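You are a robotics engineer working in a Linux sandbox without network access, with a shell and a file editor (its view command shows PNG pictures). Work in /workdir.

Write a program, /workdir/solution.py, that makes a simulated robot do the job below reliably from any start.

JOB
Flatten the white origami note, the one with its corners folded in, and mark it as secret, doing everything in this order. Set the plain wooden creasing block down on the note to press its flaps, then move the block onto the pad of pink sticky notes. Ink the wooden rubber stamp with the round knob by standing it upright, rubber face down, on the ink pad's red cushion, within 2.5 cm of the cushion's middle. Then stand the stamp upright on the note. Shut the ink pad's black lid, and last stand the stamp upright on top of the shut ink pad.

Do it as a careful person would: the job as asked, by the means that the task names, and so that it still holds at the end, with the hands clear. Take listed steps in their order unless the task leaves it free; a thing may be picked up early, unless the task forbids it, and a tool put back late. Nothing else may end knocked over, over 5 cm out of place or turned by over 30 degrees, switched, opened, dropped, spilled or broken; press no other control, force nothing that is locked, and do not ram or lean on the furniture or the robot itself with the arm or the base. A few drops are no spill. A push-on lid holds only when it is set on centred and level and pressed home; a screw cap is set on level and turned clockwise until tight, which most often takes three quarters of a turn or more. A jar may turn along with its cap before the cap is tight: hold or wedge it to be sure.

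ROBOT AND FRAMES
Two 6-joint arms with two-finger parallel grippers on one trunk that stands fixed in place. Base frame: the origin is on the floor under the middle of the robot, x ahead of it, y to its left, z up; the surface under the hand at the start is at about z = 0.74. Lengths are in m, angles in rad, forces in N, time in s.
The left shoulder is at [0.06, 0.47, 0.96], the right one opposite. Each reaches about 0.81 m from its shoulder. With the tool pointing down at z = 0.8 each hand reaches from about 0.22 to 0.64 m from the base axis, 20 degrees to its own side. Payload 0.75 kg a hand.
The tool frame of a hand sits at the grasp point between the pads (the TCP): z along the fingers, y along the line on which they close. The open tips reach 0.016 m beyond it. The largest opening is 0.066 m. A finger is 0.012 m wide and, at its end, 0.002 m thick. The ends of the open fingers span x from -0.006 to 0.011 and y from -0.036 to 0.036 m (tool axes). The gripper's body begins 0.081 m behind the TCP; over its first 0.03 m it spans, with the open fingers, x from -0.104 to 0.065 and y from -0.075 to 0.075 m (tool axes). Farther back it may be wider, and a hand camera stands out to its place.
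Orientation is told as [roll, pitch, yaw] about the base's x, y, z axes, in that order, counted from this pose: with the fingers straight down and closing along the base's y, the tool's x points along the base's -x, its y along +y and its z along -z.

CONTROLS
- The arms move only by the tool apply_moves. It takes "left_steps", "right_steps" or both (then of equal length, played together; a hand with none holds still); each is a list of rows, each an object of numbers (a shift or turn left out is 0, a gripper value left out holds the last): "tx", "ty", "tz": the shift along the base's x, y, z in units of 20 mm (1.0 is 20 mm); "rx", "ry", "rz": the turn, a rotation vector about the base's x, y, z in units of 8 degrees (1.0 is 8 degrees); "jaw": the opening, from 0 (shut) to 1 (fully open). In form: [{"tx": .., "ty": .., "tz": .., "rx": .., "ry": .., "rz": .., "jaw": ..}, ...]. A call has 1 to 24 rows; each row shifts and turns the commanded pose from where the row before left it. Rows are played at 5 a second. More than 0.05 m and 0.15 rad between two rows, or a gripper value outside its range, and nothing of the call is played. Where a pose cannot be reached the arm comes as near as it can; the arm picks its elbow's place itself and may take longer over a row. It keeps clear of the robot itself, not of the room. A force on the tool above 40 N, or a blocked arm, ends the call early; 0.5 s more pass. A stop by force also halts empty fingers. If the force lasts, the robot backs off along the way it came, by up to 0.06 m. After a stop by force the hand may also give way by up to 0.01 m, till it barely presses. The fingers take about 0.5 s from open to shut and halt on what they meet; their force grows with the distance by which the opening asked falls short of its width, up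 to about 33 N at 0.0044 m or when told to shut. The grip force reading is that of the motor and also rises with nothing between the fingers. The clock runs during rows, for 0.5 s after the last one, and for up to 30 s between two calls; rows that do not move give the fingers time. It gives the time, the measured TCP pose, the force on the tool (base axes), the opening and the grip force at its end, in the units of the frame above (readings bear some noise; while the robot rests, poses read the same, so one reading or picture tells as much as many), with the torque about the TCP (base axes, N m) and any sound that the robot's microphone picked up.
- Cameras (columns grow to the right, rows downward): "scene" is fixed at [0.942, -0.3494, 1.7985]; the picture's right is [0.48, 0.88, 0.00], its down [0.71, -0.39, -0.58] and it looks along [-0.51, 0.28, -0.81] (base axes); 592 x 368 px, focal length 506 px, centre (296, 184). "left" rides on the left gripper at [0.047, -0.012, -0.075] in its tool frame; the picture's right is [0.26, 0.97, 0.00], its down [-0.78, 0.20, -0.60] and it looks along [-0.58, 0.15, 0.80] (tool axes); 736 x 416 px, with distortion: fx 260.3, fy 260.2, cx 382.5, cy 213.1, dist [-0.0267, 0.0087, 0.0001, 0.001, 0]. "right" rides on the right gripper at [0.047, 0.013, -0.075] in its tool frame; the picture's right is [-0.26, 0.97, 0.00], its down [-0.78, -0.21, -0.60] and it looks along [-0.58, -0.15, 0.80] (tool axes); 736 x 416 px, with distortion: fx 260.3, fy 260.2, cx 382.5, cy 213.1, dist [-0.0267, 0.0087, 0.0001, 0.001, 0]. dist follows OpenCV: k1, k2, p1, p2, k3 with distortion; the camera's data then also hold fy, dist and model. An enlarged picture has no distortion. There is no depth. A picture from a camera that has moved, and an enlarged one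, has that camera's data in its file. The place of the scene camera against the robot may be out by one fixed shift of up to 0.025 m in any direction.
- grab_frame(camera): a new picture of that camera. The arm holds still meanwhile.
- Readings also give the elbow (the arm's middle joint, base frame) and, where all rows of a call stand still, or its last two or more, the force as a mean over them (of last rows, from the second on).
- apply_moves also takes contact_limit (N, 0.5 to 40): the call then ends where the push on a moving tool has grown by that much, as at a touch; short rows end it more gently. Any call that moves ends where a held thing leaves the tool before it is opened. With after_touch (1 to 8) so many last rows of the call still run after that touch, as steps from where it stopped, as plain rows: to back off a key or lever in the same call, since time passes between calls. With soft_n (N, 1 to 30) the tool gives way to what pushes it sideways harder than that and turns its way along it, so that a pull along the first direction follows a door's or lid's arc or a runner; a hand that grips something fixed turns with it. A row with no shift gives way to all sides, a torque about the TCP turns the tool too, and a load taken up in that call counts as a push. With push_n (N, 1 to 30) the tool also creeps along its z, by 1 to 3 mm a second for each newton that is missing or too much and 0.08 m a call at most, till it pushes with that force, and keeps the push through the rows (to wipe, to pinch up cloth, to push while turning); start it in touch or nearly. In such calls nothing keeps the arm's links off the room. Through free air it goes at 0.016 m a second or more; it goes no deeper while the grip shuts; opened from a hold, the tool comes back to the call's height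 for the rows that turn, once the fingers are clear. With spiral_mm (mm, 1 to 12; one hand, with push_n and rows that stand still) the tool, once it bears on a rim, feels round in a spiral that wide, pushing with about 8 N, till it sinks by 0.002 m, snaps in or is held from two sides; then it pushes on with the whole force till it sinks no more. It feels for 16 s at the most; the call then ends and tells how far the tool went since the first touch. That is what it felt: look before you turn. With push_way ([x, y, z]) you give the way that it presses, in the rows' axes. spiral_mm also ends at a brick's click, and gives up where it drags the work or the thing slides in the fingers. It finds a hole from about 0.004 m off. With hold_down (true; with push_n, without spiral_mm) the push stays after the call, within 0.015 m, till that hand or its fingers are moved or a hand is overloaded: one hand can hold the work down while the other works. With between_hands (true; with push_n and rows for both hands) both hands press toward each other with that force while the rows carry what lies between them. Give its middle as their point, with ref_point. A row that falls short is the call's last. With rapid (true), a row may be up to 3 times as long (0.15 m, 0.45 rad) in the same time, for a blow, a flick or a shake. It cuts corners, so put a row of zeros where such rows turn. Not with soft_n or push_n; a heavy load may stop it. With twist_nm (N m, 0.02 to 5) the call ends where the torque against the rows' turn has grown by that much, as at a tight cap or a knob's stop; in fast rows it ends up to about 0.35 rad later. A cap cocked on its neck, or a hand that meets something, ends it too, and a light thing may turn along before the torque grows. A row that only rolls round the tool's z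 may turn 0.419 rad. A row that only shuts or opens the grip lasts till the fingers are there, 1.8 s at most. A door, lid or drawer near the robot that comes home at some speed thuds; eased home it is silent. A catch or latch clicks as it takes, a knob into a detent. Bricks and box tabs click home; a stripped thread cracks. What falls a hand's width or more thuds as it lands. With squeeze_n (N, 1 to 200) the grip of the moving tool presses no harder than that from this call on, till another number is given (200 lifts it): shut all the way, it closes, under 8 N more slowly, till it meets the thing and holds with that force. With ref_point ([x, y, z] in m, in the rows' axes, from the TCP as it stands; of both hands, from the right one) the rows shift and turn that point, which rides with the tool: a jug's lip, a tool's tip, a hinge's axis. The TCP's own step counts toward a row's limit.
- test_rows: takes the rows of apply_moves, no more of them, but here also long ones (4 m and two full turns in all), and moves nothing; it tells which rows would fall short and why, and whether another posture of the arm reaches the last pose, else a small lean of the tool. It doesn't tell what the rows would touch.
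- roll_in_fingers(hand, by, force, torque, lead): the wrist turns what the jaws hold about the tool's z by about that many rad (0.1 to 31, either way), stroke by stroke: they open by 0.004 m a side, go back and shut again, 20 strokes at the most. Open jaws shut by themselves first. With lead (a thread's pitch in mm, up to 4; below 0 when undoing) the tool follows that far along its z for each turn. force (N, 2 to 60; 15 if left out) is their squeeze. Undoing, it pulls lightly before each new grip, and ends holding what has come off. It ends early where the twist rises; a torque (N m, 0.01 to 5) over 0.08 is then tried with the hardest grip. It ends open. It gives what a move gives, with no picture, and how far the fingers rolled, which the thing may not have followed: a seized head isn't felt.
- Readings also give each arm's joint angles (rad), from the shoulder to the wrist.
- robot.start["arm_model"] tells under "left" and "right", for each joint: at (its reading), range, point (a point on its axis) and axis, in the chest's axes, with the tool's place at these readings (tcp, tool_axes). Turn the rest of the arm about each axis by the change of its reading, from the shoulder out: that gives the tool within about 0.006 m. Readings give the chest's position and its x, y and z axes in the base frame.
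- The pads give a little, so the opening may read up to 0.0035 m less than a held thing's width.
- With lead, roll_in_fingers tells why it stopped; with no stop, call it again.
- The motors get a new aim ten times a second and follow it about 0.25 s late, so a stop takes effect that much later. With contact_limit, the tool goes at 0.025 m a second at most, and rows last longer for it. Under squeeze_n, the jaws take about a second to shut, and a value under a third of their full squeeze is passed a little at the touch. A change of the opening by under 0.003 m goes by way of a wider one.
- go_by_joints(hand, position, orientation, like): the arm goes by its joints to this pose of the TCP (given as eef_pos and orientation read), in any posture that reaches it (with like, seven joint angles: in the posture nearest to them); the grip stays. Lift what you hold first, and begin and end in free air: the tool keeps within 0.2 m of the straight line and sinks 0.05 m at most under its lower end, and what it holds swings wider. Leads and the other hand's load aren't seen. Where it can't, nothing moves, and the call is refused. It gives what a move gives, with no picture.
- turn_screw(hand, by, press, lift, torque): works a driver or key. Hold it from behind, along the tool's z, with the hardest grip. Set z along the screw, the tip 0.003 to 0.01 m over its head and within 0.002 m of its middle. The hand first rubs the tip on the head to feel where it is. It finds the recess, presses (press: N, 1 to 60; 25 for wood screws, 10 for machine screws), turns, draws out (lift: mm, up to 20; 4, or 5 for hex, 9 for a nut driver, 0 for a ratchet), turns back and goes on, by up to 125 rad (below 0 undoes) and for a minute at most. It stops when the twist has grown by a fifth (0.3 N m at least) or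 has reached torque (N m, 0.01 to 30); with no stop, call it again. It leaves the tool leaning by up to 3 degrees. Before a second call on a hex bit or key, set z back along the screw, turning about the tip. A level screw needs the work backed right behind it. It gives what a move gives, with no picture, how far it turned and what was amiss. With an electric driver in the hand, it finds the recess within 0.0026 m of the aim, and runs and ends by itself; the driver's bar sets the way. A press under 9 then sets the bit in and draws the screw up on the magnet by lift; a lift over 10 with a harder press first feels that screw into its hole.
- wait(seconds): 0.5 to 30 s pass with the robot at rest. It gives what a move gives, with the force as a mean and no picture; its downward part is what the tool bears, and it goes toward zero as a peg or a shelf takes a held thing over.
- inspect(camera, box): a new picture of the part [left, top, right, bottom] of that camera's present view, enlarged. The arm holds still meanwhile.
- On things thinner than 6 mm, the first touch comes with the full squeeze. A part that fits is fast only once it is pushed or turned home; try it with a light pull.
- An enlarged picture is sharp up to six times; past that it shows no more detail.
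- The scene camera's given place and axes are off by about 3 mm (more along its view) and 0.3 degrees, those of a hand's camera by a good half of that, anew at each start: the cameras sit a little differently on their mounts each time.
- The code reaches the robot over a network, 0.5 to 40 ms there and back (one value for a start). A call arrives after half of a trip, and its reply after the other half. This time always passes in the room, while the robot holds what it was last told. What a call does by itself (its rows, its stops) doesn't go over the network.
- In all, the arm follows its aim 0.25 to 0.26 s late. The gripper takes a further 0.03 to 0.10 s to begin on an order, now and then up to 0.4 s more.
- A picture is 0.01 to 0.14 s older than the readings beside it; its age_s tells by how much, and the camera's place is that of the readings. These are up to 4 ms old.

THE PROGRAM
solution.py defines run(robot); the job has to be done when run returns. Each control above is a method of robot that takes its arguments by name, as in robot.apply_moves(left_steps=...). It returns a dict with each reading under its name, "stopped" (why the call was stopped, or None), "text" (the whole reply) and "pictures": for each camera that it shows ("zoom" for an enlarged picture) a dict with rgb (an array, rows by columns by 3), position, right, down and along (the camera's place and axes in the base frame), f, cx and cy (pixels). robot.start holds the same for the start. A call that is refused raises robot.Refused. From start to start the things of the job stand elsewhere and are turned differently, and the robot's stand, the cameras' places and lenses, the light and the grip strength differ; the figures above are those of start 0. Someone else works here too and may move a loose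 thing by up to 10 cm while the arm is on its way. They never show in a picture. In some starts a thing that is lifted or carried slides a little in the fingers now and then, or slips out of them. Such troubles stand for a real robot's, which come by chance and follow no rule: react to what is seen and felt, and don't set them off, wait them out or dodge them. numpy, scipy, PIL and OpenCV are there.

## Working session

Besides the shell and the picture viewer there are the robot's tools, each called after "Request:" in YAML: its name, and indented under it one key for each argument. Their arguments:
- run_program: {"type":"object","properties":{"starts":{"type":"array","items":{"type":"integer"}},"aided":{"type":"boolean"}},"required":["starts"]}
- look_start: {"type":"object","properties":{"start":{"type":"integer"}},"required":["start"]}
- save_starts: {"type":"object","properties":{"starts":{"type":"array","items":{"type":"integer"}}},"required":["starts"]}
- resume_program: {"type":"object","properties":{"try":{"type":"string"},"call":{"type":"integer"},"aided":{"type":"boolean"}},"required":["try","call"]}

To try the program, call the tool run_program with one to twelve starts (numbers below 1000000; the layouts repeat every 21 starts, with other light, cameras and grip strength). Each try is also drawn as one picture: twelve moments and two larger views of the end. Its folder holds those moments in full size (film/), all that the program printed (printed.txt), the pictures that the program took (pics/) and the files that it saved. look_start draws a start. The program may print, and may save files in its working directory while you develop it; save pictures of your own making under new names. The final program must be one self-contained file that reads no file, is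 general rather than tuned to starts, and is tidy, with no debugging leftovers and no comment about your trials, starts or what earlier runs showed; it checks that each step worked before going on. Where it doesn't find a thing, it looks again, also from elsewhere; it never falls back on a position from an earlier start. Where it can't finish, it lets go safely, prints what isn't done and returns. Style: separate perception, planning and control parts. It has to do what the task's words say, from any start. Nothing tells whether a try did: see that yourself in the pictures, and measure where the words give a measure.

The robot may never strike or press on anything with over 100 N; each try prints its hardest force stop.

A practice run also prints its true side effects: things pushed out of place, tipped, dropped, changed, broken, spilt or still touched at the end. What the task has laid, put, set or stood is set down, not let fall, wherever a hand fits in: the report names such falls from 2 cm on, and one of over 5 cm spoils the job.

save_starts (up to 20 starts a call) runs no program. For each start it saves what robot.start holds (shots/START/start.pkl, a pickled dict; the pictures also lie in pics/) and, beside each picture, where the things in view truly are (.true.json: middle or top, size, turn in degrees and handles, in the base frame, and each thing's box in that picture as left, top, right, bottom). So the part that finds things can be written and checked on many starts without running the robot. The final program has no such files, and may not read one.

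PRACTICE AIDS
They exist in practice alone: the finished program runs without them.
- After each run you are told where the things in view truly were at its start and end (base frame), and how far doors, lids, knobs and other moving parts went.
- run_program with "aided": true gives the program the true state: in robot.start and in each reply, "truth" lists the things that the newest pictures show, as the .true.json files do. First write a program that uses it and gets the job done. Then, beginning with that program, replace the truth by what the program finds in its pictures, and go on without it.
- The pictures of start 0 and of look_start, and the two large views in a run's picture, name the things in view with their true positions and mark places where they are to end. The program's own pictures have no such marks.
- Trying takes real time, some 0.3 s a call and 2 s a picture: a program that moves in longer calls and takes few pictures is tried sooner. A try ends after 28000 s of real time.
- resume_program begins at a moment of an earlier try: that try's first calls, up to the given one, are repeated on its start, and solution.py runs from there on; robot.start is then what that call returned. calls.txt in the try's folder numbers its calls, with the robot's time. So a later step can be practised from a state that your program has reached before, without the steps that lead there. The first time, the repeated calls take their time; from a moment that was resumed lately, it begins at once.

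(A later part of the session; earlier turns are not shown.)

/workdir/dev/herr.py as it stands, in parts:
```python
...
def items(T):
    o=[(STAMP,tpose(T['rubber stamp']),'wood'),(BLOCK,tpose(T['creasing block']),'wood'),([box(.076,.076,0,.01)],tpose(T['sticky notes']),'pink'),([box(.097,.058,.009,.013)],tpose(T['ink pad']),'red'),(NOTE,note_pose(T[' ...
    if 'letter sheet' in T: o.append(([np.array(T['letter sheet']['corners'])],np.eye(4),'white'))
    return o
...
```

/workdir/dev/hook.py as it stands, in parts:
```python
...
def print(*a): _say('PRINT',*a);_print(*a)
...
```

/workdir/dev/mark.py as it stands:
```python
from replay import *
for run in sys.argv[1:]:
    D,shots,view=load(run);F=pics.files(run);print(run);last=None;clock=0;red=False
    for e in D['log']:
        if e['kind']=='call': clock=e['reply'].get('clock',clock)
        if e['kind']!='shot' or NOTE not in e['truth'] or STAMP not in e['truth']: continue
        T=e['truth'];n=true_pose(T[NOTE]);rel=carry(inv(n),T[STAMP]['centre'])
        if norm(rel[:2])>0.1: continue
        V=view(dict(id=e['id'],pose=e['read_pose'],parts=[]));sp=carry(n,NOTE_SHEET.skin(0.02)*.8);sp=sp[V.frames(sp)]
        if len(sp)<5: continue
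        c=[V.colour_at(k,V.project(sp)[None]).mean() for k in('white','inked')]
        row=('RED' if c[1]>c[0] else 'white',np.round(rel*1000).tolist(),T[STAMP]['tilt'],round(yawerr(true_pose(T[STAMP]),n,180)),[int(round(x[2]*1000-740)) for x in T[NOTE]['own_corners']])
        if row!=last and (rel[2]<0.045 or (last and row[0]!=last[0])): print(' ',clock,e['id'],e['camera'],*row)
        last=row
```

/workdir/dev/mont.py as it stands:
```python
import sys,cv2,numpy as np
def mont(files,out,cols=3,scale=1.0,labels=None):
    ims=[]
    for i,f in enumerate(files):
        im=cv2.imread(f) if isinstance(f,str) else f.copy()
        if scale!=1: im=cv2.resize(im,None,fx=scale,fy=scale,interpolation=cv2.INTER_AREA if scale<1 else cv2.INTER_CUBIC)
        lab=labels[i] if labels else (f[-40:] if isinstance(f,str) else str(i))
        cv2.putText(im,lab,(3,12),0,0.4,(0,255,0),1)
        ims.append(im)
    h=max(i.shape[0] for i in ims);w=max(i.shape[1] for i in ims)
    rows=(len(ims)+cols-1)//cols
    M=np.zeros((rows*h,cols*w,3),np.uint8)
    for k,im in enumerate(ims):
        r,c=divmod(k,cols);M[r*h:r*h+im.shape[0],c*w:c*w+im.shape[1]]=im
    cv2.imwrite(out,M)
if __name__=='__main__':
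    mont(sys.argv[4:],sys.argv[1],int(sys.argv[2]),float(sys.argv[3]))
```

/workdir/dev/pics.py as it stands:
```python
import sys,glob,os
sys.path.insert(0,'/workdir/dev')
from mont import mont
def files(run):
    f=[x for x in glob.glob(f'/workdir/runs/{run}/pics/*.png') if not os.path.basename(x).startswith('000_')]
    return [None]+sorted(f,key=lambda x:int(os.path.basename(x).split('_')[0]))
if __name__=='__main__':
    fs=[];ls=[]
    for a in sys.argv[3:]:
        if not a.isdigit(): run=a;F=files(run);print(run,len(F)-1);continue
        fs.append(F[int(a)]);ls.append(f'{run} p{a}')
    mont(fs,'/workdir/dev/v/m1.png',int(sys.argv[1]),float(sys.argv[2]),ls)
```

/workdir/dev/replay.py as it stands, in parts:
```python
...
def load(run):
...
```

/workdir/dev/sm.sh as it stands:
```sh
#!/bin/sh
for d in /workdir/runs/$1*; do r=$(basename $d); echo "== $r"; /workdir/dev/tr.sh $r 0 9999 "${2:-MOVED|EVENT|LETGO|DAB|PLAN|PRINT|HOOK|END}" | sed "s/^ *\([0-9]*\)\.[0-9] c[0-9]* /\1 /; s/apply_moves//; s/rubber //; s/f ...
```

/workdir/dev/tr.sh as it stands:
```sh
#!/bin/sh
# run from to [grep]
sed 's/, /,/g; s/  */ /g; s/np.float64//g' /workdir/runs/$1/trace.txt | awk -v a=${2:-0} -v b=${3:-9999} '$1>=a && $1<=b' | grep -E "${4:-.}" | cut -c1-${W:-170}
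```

View /workdir/start0/pics/000_scene.png

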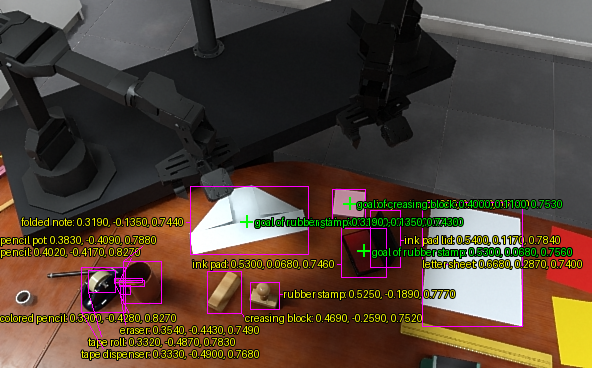

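```bash
cd /workdir; python3 - <<'E'
import json,glob
f=glob.glob('shots/0/pics/*scene*.true.json')[0]
for t in json.load(open(f)):
    if t['name'] in('folded note','rubber stamp','ink pad','ink pad lid'): print(t)
E
cat dev/replay.py | head -60; dev/sm.sh 018_start56; cd dev; python3 mark.py 018_start56 018_start51 018_start54 018_start55 018_start57 | cut -c1-120 | awk 'NR<70'
```

```text
from common import *
import pics
from PIL import Image
def load(run):
    D=pickle.load(open(f'/workdir/runs/{run}/log.pkl','rb'));F=pics.files(run)
    shots={e['id']:e for e in D['log'] if e['kind']=='shot'}
    def view(v):
        s=shots[v['id']];f=F[v['id']];j=json.load(open(f[:-4]+'.json'))
        rgb=np.array(Image.open(f).convert('RGB'))
        j=j.get('camera',j) if isinstance(j.get('camera'),dict) else j
        V=View.from_picture(dict(j,rgb=rgb),[]);V.pose=v['pose'];V.robot_parts=[]
        for c,p,r in v['parts']:
            x=Convex(c,p);x.radius=r;V.robot_parts.append(x)
        return V
    return D,shots,view
def world(e):
    w=e['world'];return World(dict(w['poses']),w['lid'],w.get('colour','white'),[Convex(c) for c in w['clutter']])
if __name__=='__main__':
    ims=[];ls=[]
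    for a in sys.argv[3:]:
        if not a.isdigit(): run=a;D,shots,view=load(run);continue
        es=[e for e in D['log'] if 'view' in e and e['view']['id']==int(a)]
        V=view(es[0]['view']);im=bgr(V)
        for e in es:
            w=world(e);draw(im,V,w.shape(e['name']),e['res'][0],solids=w.solids(without=(e['name'],NOTE)))
        f=f'/tmp/r{len(ims)}.png';cv2.imwrite(f,im);ims.append(f);ls.append(f'{run} p{a}')
    mont(ims,'/workdir/dev/v/m1.png',int(sys.argv[1]),float(sys.argv[2]),ls)
== 018_start56
41 p19 block -> note right 0.1 tilt 10|50 p20 MOVED block [-49,34,0] |50 p21 MOVED block [-9,6,0] grab_frame|50 p23 ! the block has moved.|52 p23 MOVED block [-20,14,0] |52 p29 block -> note right 0 tilt 0|72 p39 LETGO  [(5.5,4)]|80 p43 block -> sticky left 0.8 tilt 30 side 1|120 p52 stamp -> pad right 5.6 tilt 51 side 12|155 p67 stamp -> note left 0.7 tilt 30|181 p76 DAB  [(-0.9,1)]|183 p76 MOVED note [-3.5,2.5] |185 p80 DAB  [(-2.7,1)]|186 p84 DAB  [(-4.3,1)]|188 p88 DAB  [(-6.9,1)]|190 p88 MOVED note [-9,6.9] |192 p92 DAB  [(-8,1)]|194 p92 MOVED note [-17,10.4] |194 p96 LETGO  [(2.1,1)]|202 p99 Not done: the stamp stands on the note,but no ink shows on the paper.|220 p105 thud|226 p109 stamp -> pad left 0.3 tilt 20|264 p129 END cpu 40|
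018_start56
  202.9 97 left white [-5.0, 1.0, 37.0] 0 90 [21, 20, 5, 5]
018_start51
  191.5 79 scene RED [4.0, -1.0, 51.0] 1 -89 [21, 20, 11, 11]
  198.5 83 left RED [5.0, 1.0, 37.0] 0 -89 [21, 20, 6, 5]
018_start54
  301.3 117 scene RED [3.0, -1.0, 49.0] 1 -89 [21, 20, 11, 11]
  308.4 119 right RED [3.0, -2.0, 37.0] 0 90 [21, 20, 6, 5]
018_start55
  251.8 83 scene RED [1.0, 2.0, 48.0] 2 90 [21, 20, 11, 11]
  259.2 85 right RED [3.0, -2.0, 37.0] 0 90 [21, 20, 6, 5]
018_start57
  189.8 83 scene RED [2.0, 6.0, 52.0] 0 85 [21, 20, 12, 11]
  198.3 87 left RED [1.0, -0.0, 37.0] 0 -90 [21, 20, 6, 5]Traceback (most recent call last):
  File "<stdin>", line 4, in <module>
TypeError: string indices must be integers, not 'str'
```

```bash
cd /workdir; python3 - <<'E'
import json,glob
f=glob.glob('shots/0/pics/*scene*.true.json')[0]
J=json.load(open(f))
print({k:(v if k!='things' else None) for k,v in J.items()})
for t in J['things']:
    if t['name'] in('folded note','rubber stamp','ink pad','ink pad lid'): print(t)
E
cat dev/pics.py; cd dev; python3 pics.py 2 0.9 018_start56 76 91 97 018_start51 83
```

```text
{'time_s': 0.0, 'things': None}
{'name': 'folded note', 'centre': [0.319, -0.135, 0.744], 'corners': [[0.343, -0.285, 0.741], [0.413, -0.015, 0.741], [0.36, -0.001, 0.74], [0.213, -0.141, 0.741]], 'top_z': 0.761, 'own_corners': [[0.331, -0.103, 0.761], [0.314, -0.169, 0.76], [0.292, -0.272, 0.752], [0.362, -0.002, 0.751]], 'lies_open': 0.58, 'box': [190, 186, 308, 254]}
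{'name': 'rubber stamp', 'centre': [0.525, -0.189, 0.777], 'size': [0.06, 0.03, 0.074], 'yaw': -135.0, 'tilt': 0, 'foot_top_z': [0.74, 0.814], 'box': [250, 282, 279, 309]}
{'name': 'ink pad', 'centre': [0.53, 0.068, 0.746], 'size': [0.11, 0.072, 0.013], 'yaw': -11.0, 'tilt': 0, 'foot_top_z': [0.74, 0.753], 'box': [341, 228, 386, 277]}
{'name': 'ink pad lid', 'centre': [0.54, 0.117, 0.784], 'handles': [[0.541, 0.122, 0.823]], 'moves': 'turns', 'axis': [-0.98, 0.19, 0.0], 'pivot': [0.537, 0.105, 0.748], 'now': 100.1, 'shut_open': [0.0, 178.0], 'box': [370, 210, 400, 267]}
import sys,glob,os
sys.path.insert(0,'/workdir/dev')
from mont import mont
def files(run):
    f=[x for x in glob.glob(f'/workdir/runs/{run}/pics/*.png') if not os.path.basename(x).startswith('000_')]
    return [None]+sorted(f,key=lambda x:int(os.path.basename(x).split('_')[0]))
if __name__=='__main__':
    fs=[];ls=[]
    for a in sys.argv[3:]:
        if not a.isdigit(): run=a;F=files(run);print(run,len(F)-1);continue
        fs.append(F[int(a)]);ls.append(f'{run} p{a}')
    mont(fs,'/workdir/dev/v/m1.png',int(sys.argv[1]),float(sys.argv[2]),ls)
018_start56 129
018_start51 133
```

View /workdir/dev/v/m1.png

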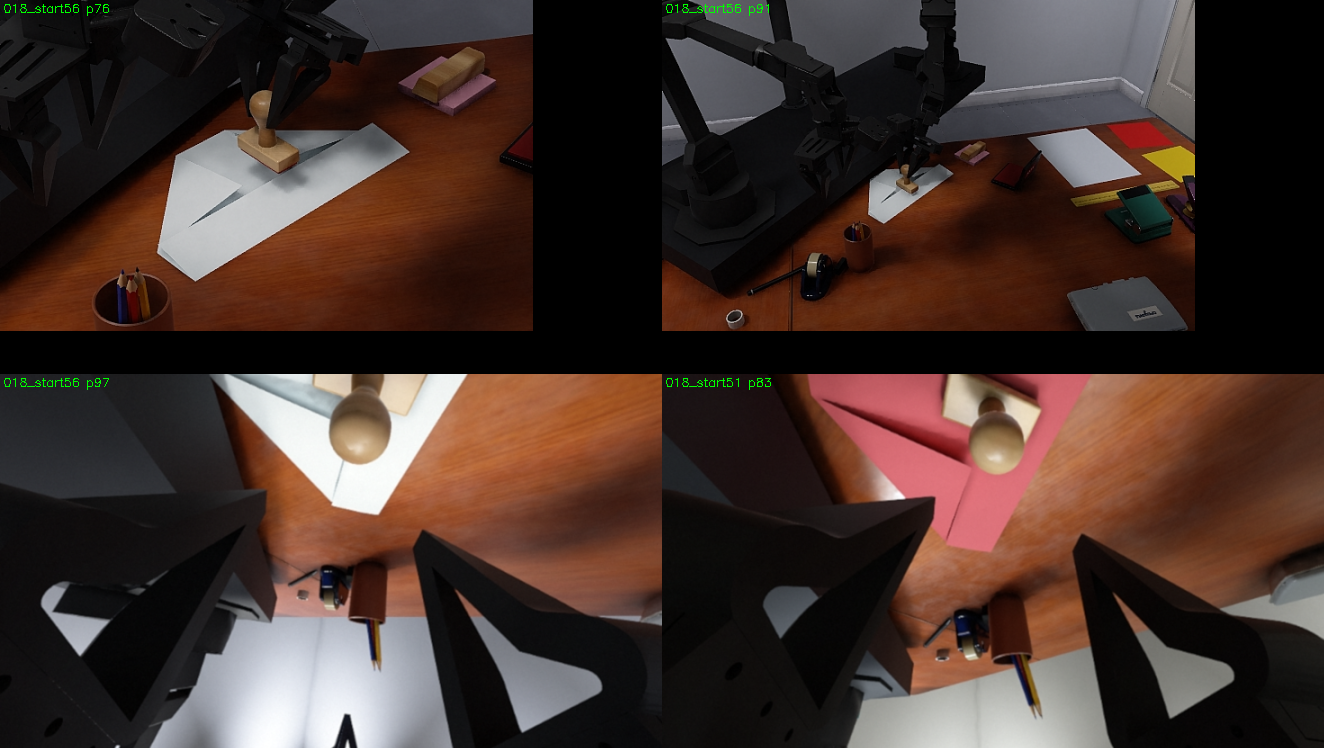

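```bash
cd /workdir; dev/sm.sh 018_start52 'PLAN|PRINT' | cut -c1-900; dev/tr.sh 018_start52 0 9999 'track|search_at|PRINT' | awk '/out of sight/{n++} n<1' | tail -14; echo; dev/sm.sh 018_start55 'PLAN|PRINT'| cut -c1-700; dev/tr.sh 018_start55 0 9999 'track|search_at|PRINT' | awk '/out of sight/{n++} n<1' | tail -8; echo;  dev/tr.sh 018_start54 0 9999 'PLAN|PRINT|find_in|GRIP' | head -30
```

```text
== 018_start52
45 p18 block -> note right 1.1 tilt 20|71 p32 ! the note is out of sight.|90 p35 block -> note right 1.1 tilt 20|106 p48 ! the note is out of sight.|124 p49 block -> note right 1.1 tilt 20|139 p62 ! the note is out of sight.|158 p65 block -> note right 1.1 tilt 20|174 p78 ! the note is out of sight.|193 p79 block -> note right 1.1 tilt 20|210 p92 ! the note is out of sight.|229 p93 block -> note right 1.1 tilt 20|245 p106 ! the note is out of sight.|264 p107 block -> note right 1.1 tilt 20|280 p120 ! the note is out of sight.|299 p121 block -> note right 1.1 tilt 20|315 p134 ! the note is out of sight.|315 p134 Stopped,as too many attempts went wrong. Not done: set the block on the note; mov|
 5.2 c6 p4 search_at (4,'sceneZ') k pad 0.26 (s0.29 f0.26 v0.99) err [-96.5,-374.8,0.0] yaw -20 lean 0/0 UNSURE
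 5.2 c7 p5 search_at (5,'sceneZ') notes 1.10 (s1.00 f0.99 v0.99) err [-2.3,-5.3,-0.0] yaw 0 lean 0/0 
 5.2 c8 p6 search_at (6,'sceneZ') stamp 0.94 (s0.87 f0.64 v0.99) err [-2.0,-4.9,-0.0] yaw -1 lean 0/0 
 5.2 c9 p7 search_at (7,'sceneZ') block 0.98 (s0.91 f0.65 v0.99) err [-1.7,-4.2,-0.0] yaw 0 lean 0/0 
 58.3 c31 p19 track (19,'right') block 1.05 (s0.96 f0.84 v0.99) err [-2.7,-4.2,0.3] yaw -0 lean 0/0 
 60.0 c33 p20 track (20,'right') block 1.07 (s0.98 f0.91 v0.99) err [-2.2,-4.1,-0.5] yaw -0 lean 0/0 
 63.0 c36 p21 track (21,'right') block 1.06 (s0.98 f0.85 v0.99) err [-1.5,-4.3,-0.6] yaw -1 lean 0/0 
 71.0 c44 p25 track (25,'right') note 0.58 (s0.87 f0.87 v0.25) err [0.6,-0.3,-1.8] yaw -0 lean 0/None UNSURE
 71.0 c46 p27 track (27,'sceneZ') note 0.48 (s0.96 f0.88 v0.21) err [-4.2,-3.9,0.0] yaw 0 lean 0/None UNSURE
 71.0 c47 p28 search_at (28,'sceneZ') note 0.89 (s0.86 f0.60 v0.43) err [7.6,-5.0,-0.0] yaw -166 lean 0/None 
 71.0 c48 p29 search_at (29,'sceneZ') note 0.89 (s0.86 f0.59 v0.42) err [7.6,-5.6,0.0] yaw -166 lean 0/None 
 71.0 c49 p30 search_at (30,'sceneZ') note 0.89 (s0.86 f0.60 v0.43) err [7.6,-5.1,-0.0] yaw -166 lean 0/None 
 71.0 c50 p31 search_at (31,'rightZ') note 0.67 (s0.84 f0.83 v0.27) err [0.9,0.5,-2.2] yaw -0 lean 0/None UNSURE
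 71.0 c51 p32 search_at (32,'rightZ') note 0.67 (s0.85 f0.82 v0.27) err [0.7,0.3,-2.0] yaw -0 lean 0/None UNSURE

== 018_start55
46 p18 block -> note right 1 tilt 10|76 p31 block -> sticky left 1.4 tilt 40|102 p39 ! the sticky is out of sight.|112 p40 block -> sticky left 1.7 tilt 30 side 1|130 p50 ! the sticky is out of sight.|142 p51 block -> sticky right 1.8 tilt 40 side 1|189 p62 stamp -> pad right 1.2 tilt 40|227 p75 stamp -> note right 1.7 tilt 41 side -12|286 p99 stamp -> pad left 1.1 tilt 40|
 66.5 c46 p27 track (25,'right') note 0.69 (s0.67 f0.58 v0.35) err [10.4,5.0,-1.7] yaw -0 lean 0/None UNSURE
 76.8 c53 p28 track (28,'right') block 1.09 (s0.99 f0.95 v0.99) err [7.4,0.5,2.8] yaw -0 lean 0/0 
 76.8 c55 p30 track (30,'right') note 0.86 (s0.81 f0.81 v0.59) err [8.4,-0.7,1.1] yaw 0 lean 0/None 
 89.1 c59 p32 track (32,'left') block 1.06 (s0.97 f0.89 v0.99) err [8.0,3.3,-2.1] yaw 0 lean 1/0 
 90.7 c61 p33 track (33,'left') block 1.07 (s0.98 f0.97 v0.99) err [7.4,3.6,-1.1] yaw 0 lean 1/0 
 93.6 c64 p34 track (34,'left') block 1.05 (s0.96 f0.96 v0.99) err [7.0,3.6,-1.2] yaw 0 lean 1/0 
 102.0 c71 p37 track (37,'left') notes 0.00 (s0.86 f0.37 v0.08) err [2.7,5.4,-0.0] yaw 0 lean 0/0 UNSURE
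 102.0 c73 p39 track (39,'sceneZ') notes 0.00 (s0.00 f0.00 v0.00) err [5.8,1.3,0.0] yaw -0 lean 0/0 UNSURE

 43.1 c33 p22 PLAN creasing block -> folded note right cost 0.0 tilt 0 side 0 x-0 
 63.2 c45 p27 GRIP 33.0
 65.0 c47 p28 find_in_hand (28,'right') block 0.96 (s0.90 f0.87 v0.62) err [7.1,-3.6,0.6] yaw 178 lean 18/1 d [2.0,0.7,-3.8] [17.6,0.8,0.1] 
 65.0 c47 p28 PRINT Trying again,as the folded note is out of reach with this grip.
 80.6 c62 p34 PLAN creasing block -> folded note right cost 0.0 tilt 0 side -0 x0 
 93.2 c74 p39 GRIP 33.0
 94.9 c76 p40 find_in_hand (40,'right') block 0.94 (s0.88 f0.87 v0.62) err [6.5,-3.7,0.5] yaw 177 lean 15/1 d [0.4,0.6,-3.8] [15.8,2.2,0.7] 
 94.9 c76 p40 PRINT Trying again,as the folded note is out of reach with this grip.
 110.7 c91 p46 PLAN creasing block -> folded note right cost 0.0 tilt 0 side -0 x0 
 123.7 c103 p51 GRIP 33.0
 125.5 c105 p52 find_in_hand (52,'right') block 0.95 (s0.90 f0.85 v0.61) err [6.5,-4.3,0.7] yaw -178 lean 17/1 d [-0.9,1.3,-5.1] [17.6,0.8,-0.2] 
 125.5 c105 p52 PRINT Trying again,as the folded note is out of reach with this grip.
 141.3 c120 p58 PLAN creasing block -> folded note right cost 0.0 tilt 0 side -0 x0 
 157.3 c133 p61 GRIP 29.5
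 159.0 c135 p62 find_in_hand (62,'right') block 0.99 (s0.93 f0.85 v0.64) err [7.1,-3.4,1.3] yaw -179 lean 10/8 d [1.4,1.0,4.8] [10.8,-0.6,-0.6] 
 162.9 c137 p63 find_in_hand (63,'right') block 1.01 (s0.95 f0.94 v0.63) err [7.8,2.7,-1.1] yaw -179 lean 3/3 d [-1.9,-1.4,0.5] [-2.0,-2.4,-0.6] 
 173.3 c154 p74 PLAN creasing block -> sticky notes left cost 3.7 tilt 40 side 1 x16 
 189.6 c160 p76 PRINT Trying again,as the creasing block has moved.
 191.0 c170 p85 PLAN creasing block -> sticky notes left cost 3.1 tilt 40 side -0 x-0 
 207.1 c179 p88 GRIP 30.4
 209.1 c181 p89 find_in_hand (89,'left') block 0.93 (s0.88 f0.79 v0.74) err [7.0,2.6,-2.7] yaw 0 lean 6/7 d [0.4,-3.5,1.7] [-4.4,-1.1,4.2] 
 214.1 c183 p90 find_in_hand (90,'left') block 1.04 (s0.98 f0.84 v0.74) err [0.2,7.2,-3.0] yaw 1 lean 1/2 d [0.5,-0.3,-1.9] [-0.6,1.0,0.2] 
 230.2 c201 p96 PLAN rubber stamp -> ink pad right cost 1.4 tilt 32 side -12 x-0 
 246.2 c211 p99 GRIP 23.8
 247.9 c213 p100 find_in_hand (100,'right') stamp 1.02 (s0.97 f0.67 v0.81) err [5.6,0.4,-1.8] yaw 1 lean 0/0 d [-0.2,0.3,-0.0] [0.8,-0.2,0.8] 
 256.2 c216 p101 find_in_hand (101,'right') stamp 1.05 (s0.98 f0.85 v0.80) err [4.1,4.4,0.4] yaw -0 lean 1/1 d [-0.1,0.2,-0.2] [0.3,-0.4,0.3] 
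 271.3 c232 p107 PLAN rubber stamp -> folded note right cost 1.7 tilt 32 side -12 x-0 
 280.4 c241 p110 GRIP 23.3
 281.7 c243 p111 find_in_hand (111,'right') stamp 1.05 (s1.00 f0.74 v0.78) err [4.8,5.6,0.8] yaw 1 lean 2/1 d [-2.2,1.0,-2.6] [1.3,-1.6,0.2] 
 293.9 c247 p112 find_in_hand (112,'right') stamp 1.06 (s0.99 f0.81 v0.79) err [2.9,1.2,-0.8] yaw 0 lean 2/0 d [0.3,-1.1,0.5] [0.3,1.9,-0.5] 
```

```bash
cd /workdir/dev; python3 replay.py 3 0.68 018_start52 25 27 018_start55 37 39 018_start54 28 62
```

```text
(no output)
```

View /workdir/dev/v/m1.png

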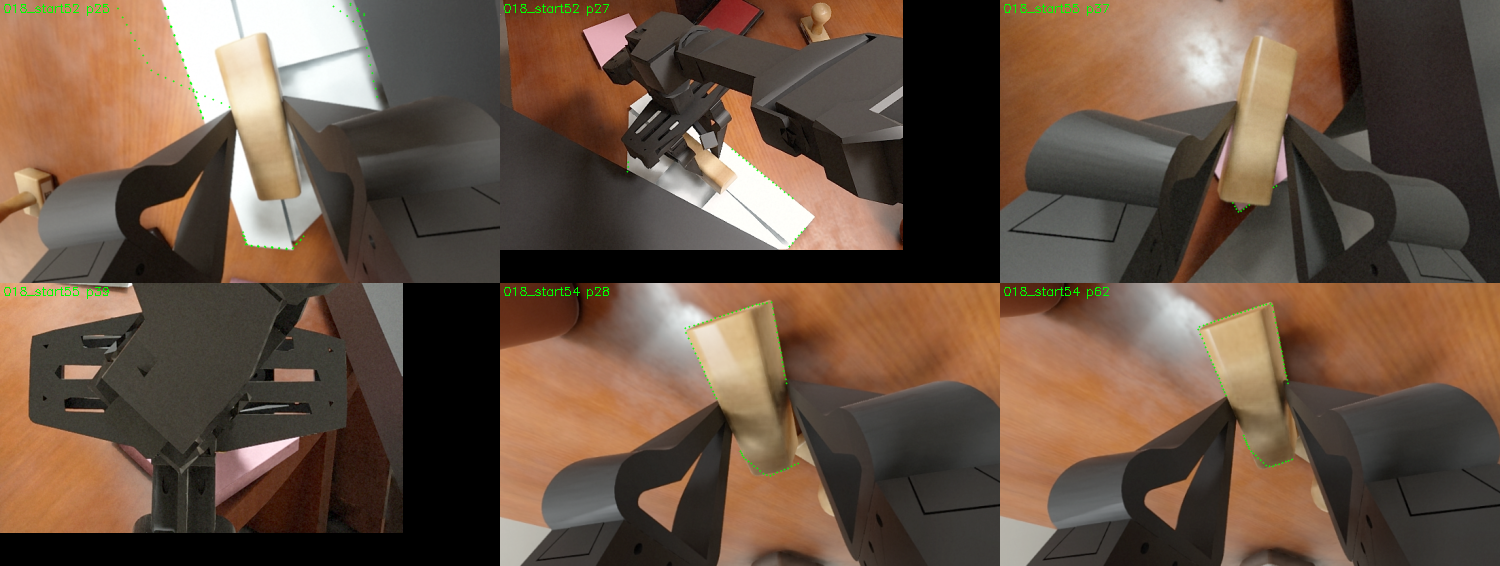

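```bash
cd /workdir; for r in runs/01[3478]_*; do dev/tr.sh $(basename $r) 0 9999 'find_in_hand.*block|GRIP|PLAN.*block' | awk -v r=$(basename $r) '/PLAN/{p=$(NF-3)" "$(NF-1)} /GRIP/{g=$NF} /find_in/{print r,p,g,$8,$(NF-3),$(NF-1),$NF}'; done | cut -c1-100
```

```text
013_start0 tilt side 27.1 (s0.97 5/7 [2.6,-1.5,-1.9] [-0.7,-4.2,-2.6]
013_start0 tilt side 27.1 (s1.00 2/6 [-1.9,-1.5,2.5] [-0.7,2.2,0.5]
013_start0 tilt side 30.6 (s0.97 6/6 [-0.9,1.0,0.9] [4.2,-1.4,-3.5]
013_start0 tilt side 30.6 (s0.96 1/2 [1.8,0.4,-1.1] [0.6,1.0,-0.1]
014_start11 tilt side 29.0 (s0.92 7/7 [-1.3,2.0,1.4] [5.8,-1.0,4.3]
014_start11 tilt side 29.0 (s0.98 6/1 [-1.3,0.5,0.2] [4.5,1.5,2.2]
014_start11 tilt side 33.0 (s0.99 5/1 [-1.5,-0.7,-0.5] [3.9,3.5,0.6]
014_start11 tilt side 33.0 (s0.94 4/6 [1.0,0.2,-0.4] [-3.2,-1.4,-1.6]
014_start4 tilt side 28.5 (s1.00 2/6 [-0.2,-1.7,0.6] [-2.1,1.0,0.7]
014_start4 tilt side 28.5 (s1.00 2/5 [-1.2,-0.3,2.8] [-0.8,-1.4,-0.4]
014_start4 tilt side 28.3 (s1.00 4/5 [-1.3,-1.1,-1.8] [-2.6,0.2,-2.4]
014_start4 tilt side 28.3 (s1.00 4/2 [-1.0,-0.8,-2.0] [-0.2,3.7,1.7]
014_start8 tilt side 27.3 (s0.98 10/16 [3.7,2.0,7.3] [8.1,-2.6,-5.5]
014_start8 tilt side 27.3 (s0.99 3/7 [-0.5,1.8,0.1] [3.1,-0.3,-1.2]
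014_start8 tilt side 32.9 (s1.00 3/1 [-0.7,-0.6,-0.9] [-1.9,-2.3,-1.2]
014_start8 tilt side 32.9 (s0.88 2/3 [1.2,0.6,-0.3] [2.4,0.5,-0.2]
017_start1 110 67 29.6 (s0.88 110/4 [-2.5,-1.8,2.3] [-2.9,4.4,-1.3]
017_start1 110 67 29.6 (s0.87 112/6 [-1.5,-0.2,0.6] [-0.5,0.7,-0.4]
017_start1 110 67 30.0 (s0.85 109/5 [-1.2,-1.8,2.1] [-3.0,3.0,-1.5]
017_start1 110 67 30.0 (s0.85 112/4 [0.5,-1.7,0.3] [-1.6,2.8,0.2]
017_start44 20 0 29.6 (s0.89 23/8 [-1.9,-0.2,8.4] [17.5,-12.9,6.5]
017_start44 20 0 29.6 (s0.91 9/17 [-1.0,0.2,1.3] [-4.1,8.3,0.5]
017_start44 20 0 29.6 (s1.00 11/9 [2.8,0.4,-6.3] [-8.3,6.4,-1.8]
017_start44 20 0 29.6 (s0.99 4/2 [1.5,0.6,-2.5] [3.6,-0.3,1.3]
017_start44 30 0 27.6 (s0.96 6/9 [0.3,1.8,1.7] [0.6,-5.4,2.0]
017_start44 30 0 27.6 (s0.96 4/9 [-2.1,1.2,0.7] [3.0,2.8,1.1]
017_start45 10 -0 29.0 (s0.99 4/8 [1.2,3.6,2.2] [2.3,-2.9,-0.2]
017_start45 10 -0 29.0 (s0.99 7/5 [-0.4,0.9,-1.8] [7.0,2.1,1.8]
017_start45 40 -1 30.4 (s0.95 4/4 [1.7,-0.6,2.7] [-1.9,-0.9,2.8]
017_start45 40 -1 30.4 (s0.97 1/2 [-0.5,-0.5,0.2] [2.2,-0.0,0.5]
017_start47 0 0 28.7 (s0.95 3/9 [0.0,-2.1,2.6] [1.6,-1.9,0.0]
017_start47 0 0 28.7 (s0.93 5/11 [0.1,-1.6,3.5] [-3.0,-3.4,-1.2]
017_start47 30 0 28.1 (s0.94 10/7 [-1.4,2.6,1.6] [9.2,-2.4,3.8]
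017_start47 30 0 28.1 (s0.99 4/3 [-1.9,1.0,-1.9] [-3.6,2.5,-1.0]
017_start48 30 0 30.3 (s0.97 2/6 [-1.6,-2.6,-0.5] [-0.4,-0.9,-2.2]
017_start48 0 -0 30.6 (s0.99 4/8 [-0.6,-3.2,3.3] [1.2,-3.6,-0.8]
017_start48 0 -0 30.6 (s1.00 3/10 [-1.3,-0.6,-1.4] [-2.1,2.7,0.7]
017_start48 20 0 33.0 (s1.00 0/1 [0.2,1.7,-1.2] [-1.2,-0.4,-0.4]
017_start48 20 0 33.0 (s0.98 0/0 [0.6,-0.1,-0.2] [-0.0,-0.1,0.0]
017_start49 10 -0 29.9 (s0.98 3/7 [1.1,-0.5,0.8] [-3.2,1.8,-0.3]
017_start49 10 -0 29.9 (s0.99 3/5 [-1.3,-1.3,1.6] [-0.9,-3.4,-1.8]
017_start49 40 0 30.2 (s0.97 5/6 [1.1,3.0,0.8] [3.1,1.1,-2.9]
017_start49 40 0 30.2 (s0.97 2/3 [-1.6,1.2,-0.0] [1.3,-0.6,-0.1]
018_start51 10 0 31.0 (s0.99 4/6 [0.6,2.4,0.1] [3.0,-1.3,1.3]
018_start51 10 0 31.0 (s0.98 8/3 [-0.1,0.4,1.7] [7.6,-1.4,0.5]
018_start51 10 0 31.0 (s1.00 2/5 [-0.6,0.6,-1.6] [-0.7,1.9,0.5]
018_start51 30 1 32.8 (s1.00 3/1 [2.0,1.4,-2.6] [1.4,-1.0,1.3]
018_start51 30 1 32.8 (s0.96 3/3 [-0.2,0.6,-1.0] [-2.2,2.0,-2.8]
018_start52 20 0 28.9 (s0.97 3/7 [-1.8,-1.3,0.9] [-2.5,1.6,-1.2]
018_start52 20 0 28.9 (s0.99 4/4 [0.5,-0.7,1.0] [0.9,-4.8,-1.3]
018_start52 20 0 28.9 (s0.98 4/7 [-1.9,-1.3,0.7] [-3.0,2.1,-1.4]
018_start52 20 0 28.9 (s0.99 4/4 [0.2,-1.0,1.3] [0.8,-4.3,-1.2]
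018_start52 20 -0 29.2 (s0.99 5/8 [0.3,-1.1,0.8] [-2.6,2.5,-1.3]
018_start52 20 -0 29.2 (s1.00 4/5 [0.7,-1.1,0.7] [0.5,-3.9,-1.2]
018_start52 20 -0 30.3 (s0.98 3/7 [-0.4,-1.3,-2.0] [-2.4,1.9,-1.5]
018_start52 20 -0 30.3 (s1.00 3/5 [-0.1,-1.1,0.4] [0.0,-3.4,-1.2]
018_start52 20 -0 28.9 (s0.97 3/6 [-0.0,-1.6,0.7] [-1.8,2.3,-1.0]
018_start52 20 -0 28.9 (s1.00 4/5 [0.3,-0.8,1.7] [-1.0,-3.4,-1.6]
018_start52 20 0 30.3 (s0.98 4/7 [-0.4,-1.3,-1.3] [-2.9,2.1,-1.4]
018_start52 20 0 30.3 (s1.00 4/4 [0.7,-0.9,0.5] [0.5,-4.4,-1.3]
018_start52 20 -0 29.2 (s0.97 3/7 [-1.9,-1.5,-0.2] [-2.5,1.5,-1.2]
018_start52 20 -0 29.2 (s0.99 3/5 [0.8,-1.3,0.6] [-0.1,-3.2,-1.4]
018_start52 20 -0 29.9 (s0.98 3/7 [-1.4,-1.6,-1.5] [-2.1,2.2,-0.9]
018_start52 20 -0 29.9 (s1.00 3/5 [0.2,-0.8,1.3] [-1.0,-3.2,-1.6]
018_start54 0 0 33.0 (s0.90 18/1 [2.0,0.7,-3.8] [17.6,0.8,0.1]
018_start54 0 -0 33.0 (s0.88 15/1 [0.4,0.6,-3.8] [15.8,2.2,0.7]
018_start54 0 -0 33.0 (s0.90 17/1 [-0.9,1.3,-5.1] [17.6,0.8,-0.2]
018_start54 0 -0 29.5 (s0.93 10/8 [1.4,1.0,4.8] [10.8,-0.6,-0.6]
018_start54 0 -0 29.5 (s0.95 3/3 [-1.9,-1.4,0.5] [-2.0,-2.4,-0.6]
018_start54 40 -0 30.4 (s0.88 6/7 [0.4,-3.5,1.7] [-4.4,-1.1,4.2]
018_start54 40 -0 30.4 (s0.98 1/2 [0.5,-0.3,-1.9] [-0.6,1.0,0.2]
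018_start55 10 -0 28.1 (s0.97 5/8 [-0.7,3.3,5.0] [3.1,-4.0,0.4]
018_start55 10 -0 28.1 (s0.99 6/7 [-0.5,1.5,-0.5] [4.8,1.9,1.3]
018_start55 40 0 29.7 (s0.99 6/8 [4.0,1.7,0.0] [0.1,-5.2,2.4]
018_start55 40 0 29.7 (s0.99 3/8 [-0.1,0.6,-0.1] [2.0,-1.3,1.3]
018_start55 30 1 29.5 (s0.98 5/7 [0.2,1.5,0.7] [0.6,-4.2,1.6]
018_start55 30 1 29.5 (s0.98 6/8 [-2.0,1.5,-0.5] [3.7,4.8,0.5]
018_start55 40 1 27.0 (s0.95 13/9 [-3.8,4.6,5.3] [8.6,4.5,7.3]
018_start55 40 1 27.0 (s0.99 4/6 [-0.9,-0.9,-0.2] [-2.5,2.3,-1.4]
018_start56 0 -0 30.4 (s1.00 4/6 [0.7,2.3,4.0] [0.6,-3.8,-1.7]
018_start56 0 -0 30.4 (s1.00 8/7 [-0.8,0.9,2.3] [8.3,-1.9,0.1]
018_start56 0 -0 30.4 (s1.00 4/6 [-0.5,0.9,-2.5] [1.3,3.9,1.6]
018_start56 30 1 29.0 (s1.00 3/5 [-0.1,1.2,0.1] [1.8,-0.9,1.5]
018_start56 30 1 29.0 (s0.96 1/6 [0.5,1.2,-0.2] [1.1,-0.3,0.6]
018_start57 0 -0 28.7 (s0.92 5/6 [-0.1,-2.7,-0.7] [3.0,-4.7,-1.2]
018_start57 0 -0 28.7 (s0.91 2/11 [-0.2,-2.2,3.0] [-1.5,1.8,1.1]
018_start57 20 -0 28.9 (s0.98 7/7 [-2.5,-3.1,2.1] [-6.1,-1.4,-2.8]
018_start57 20 -0 28.9 (s1.00 3/1 [0.1,-0.8,-1.2] [-2.0,2.2,-2.0]
```

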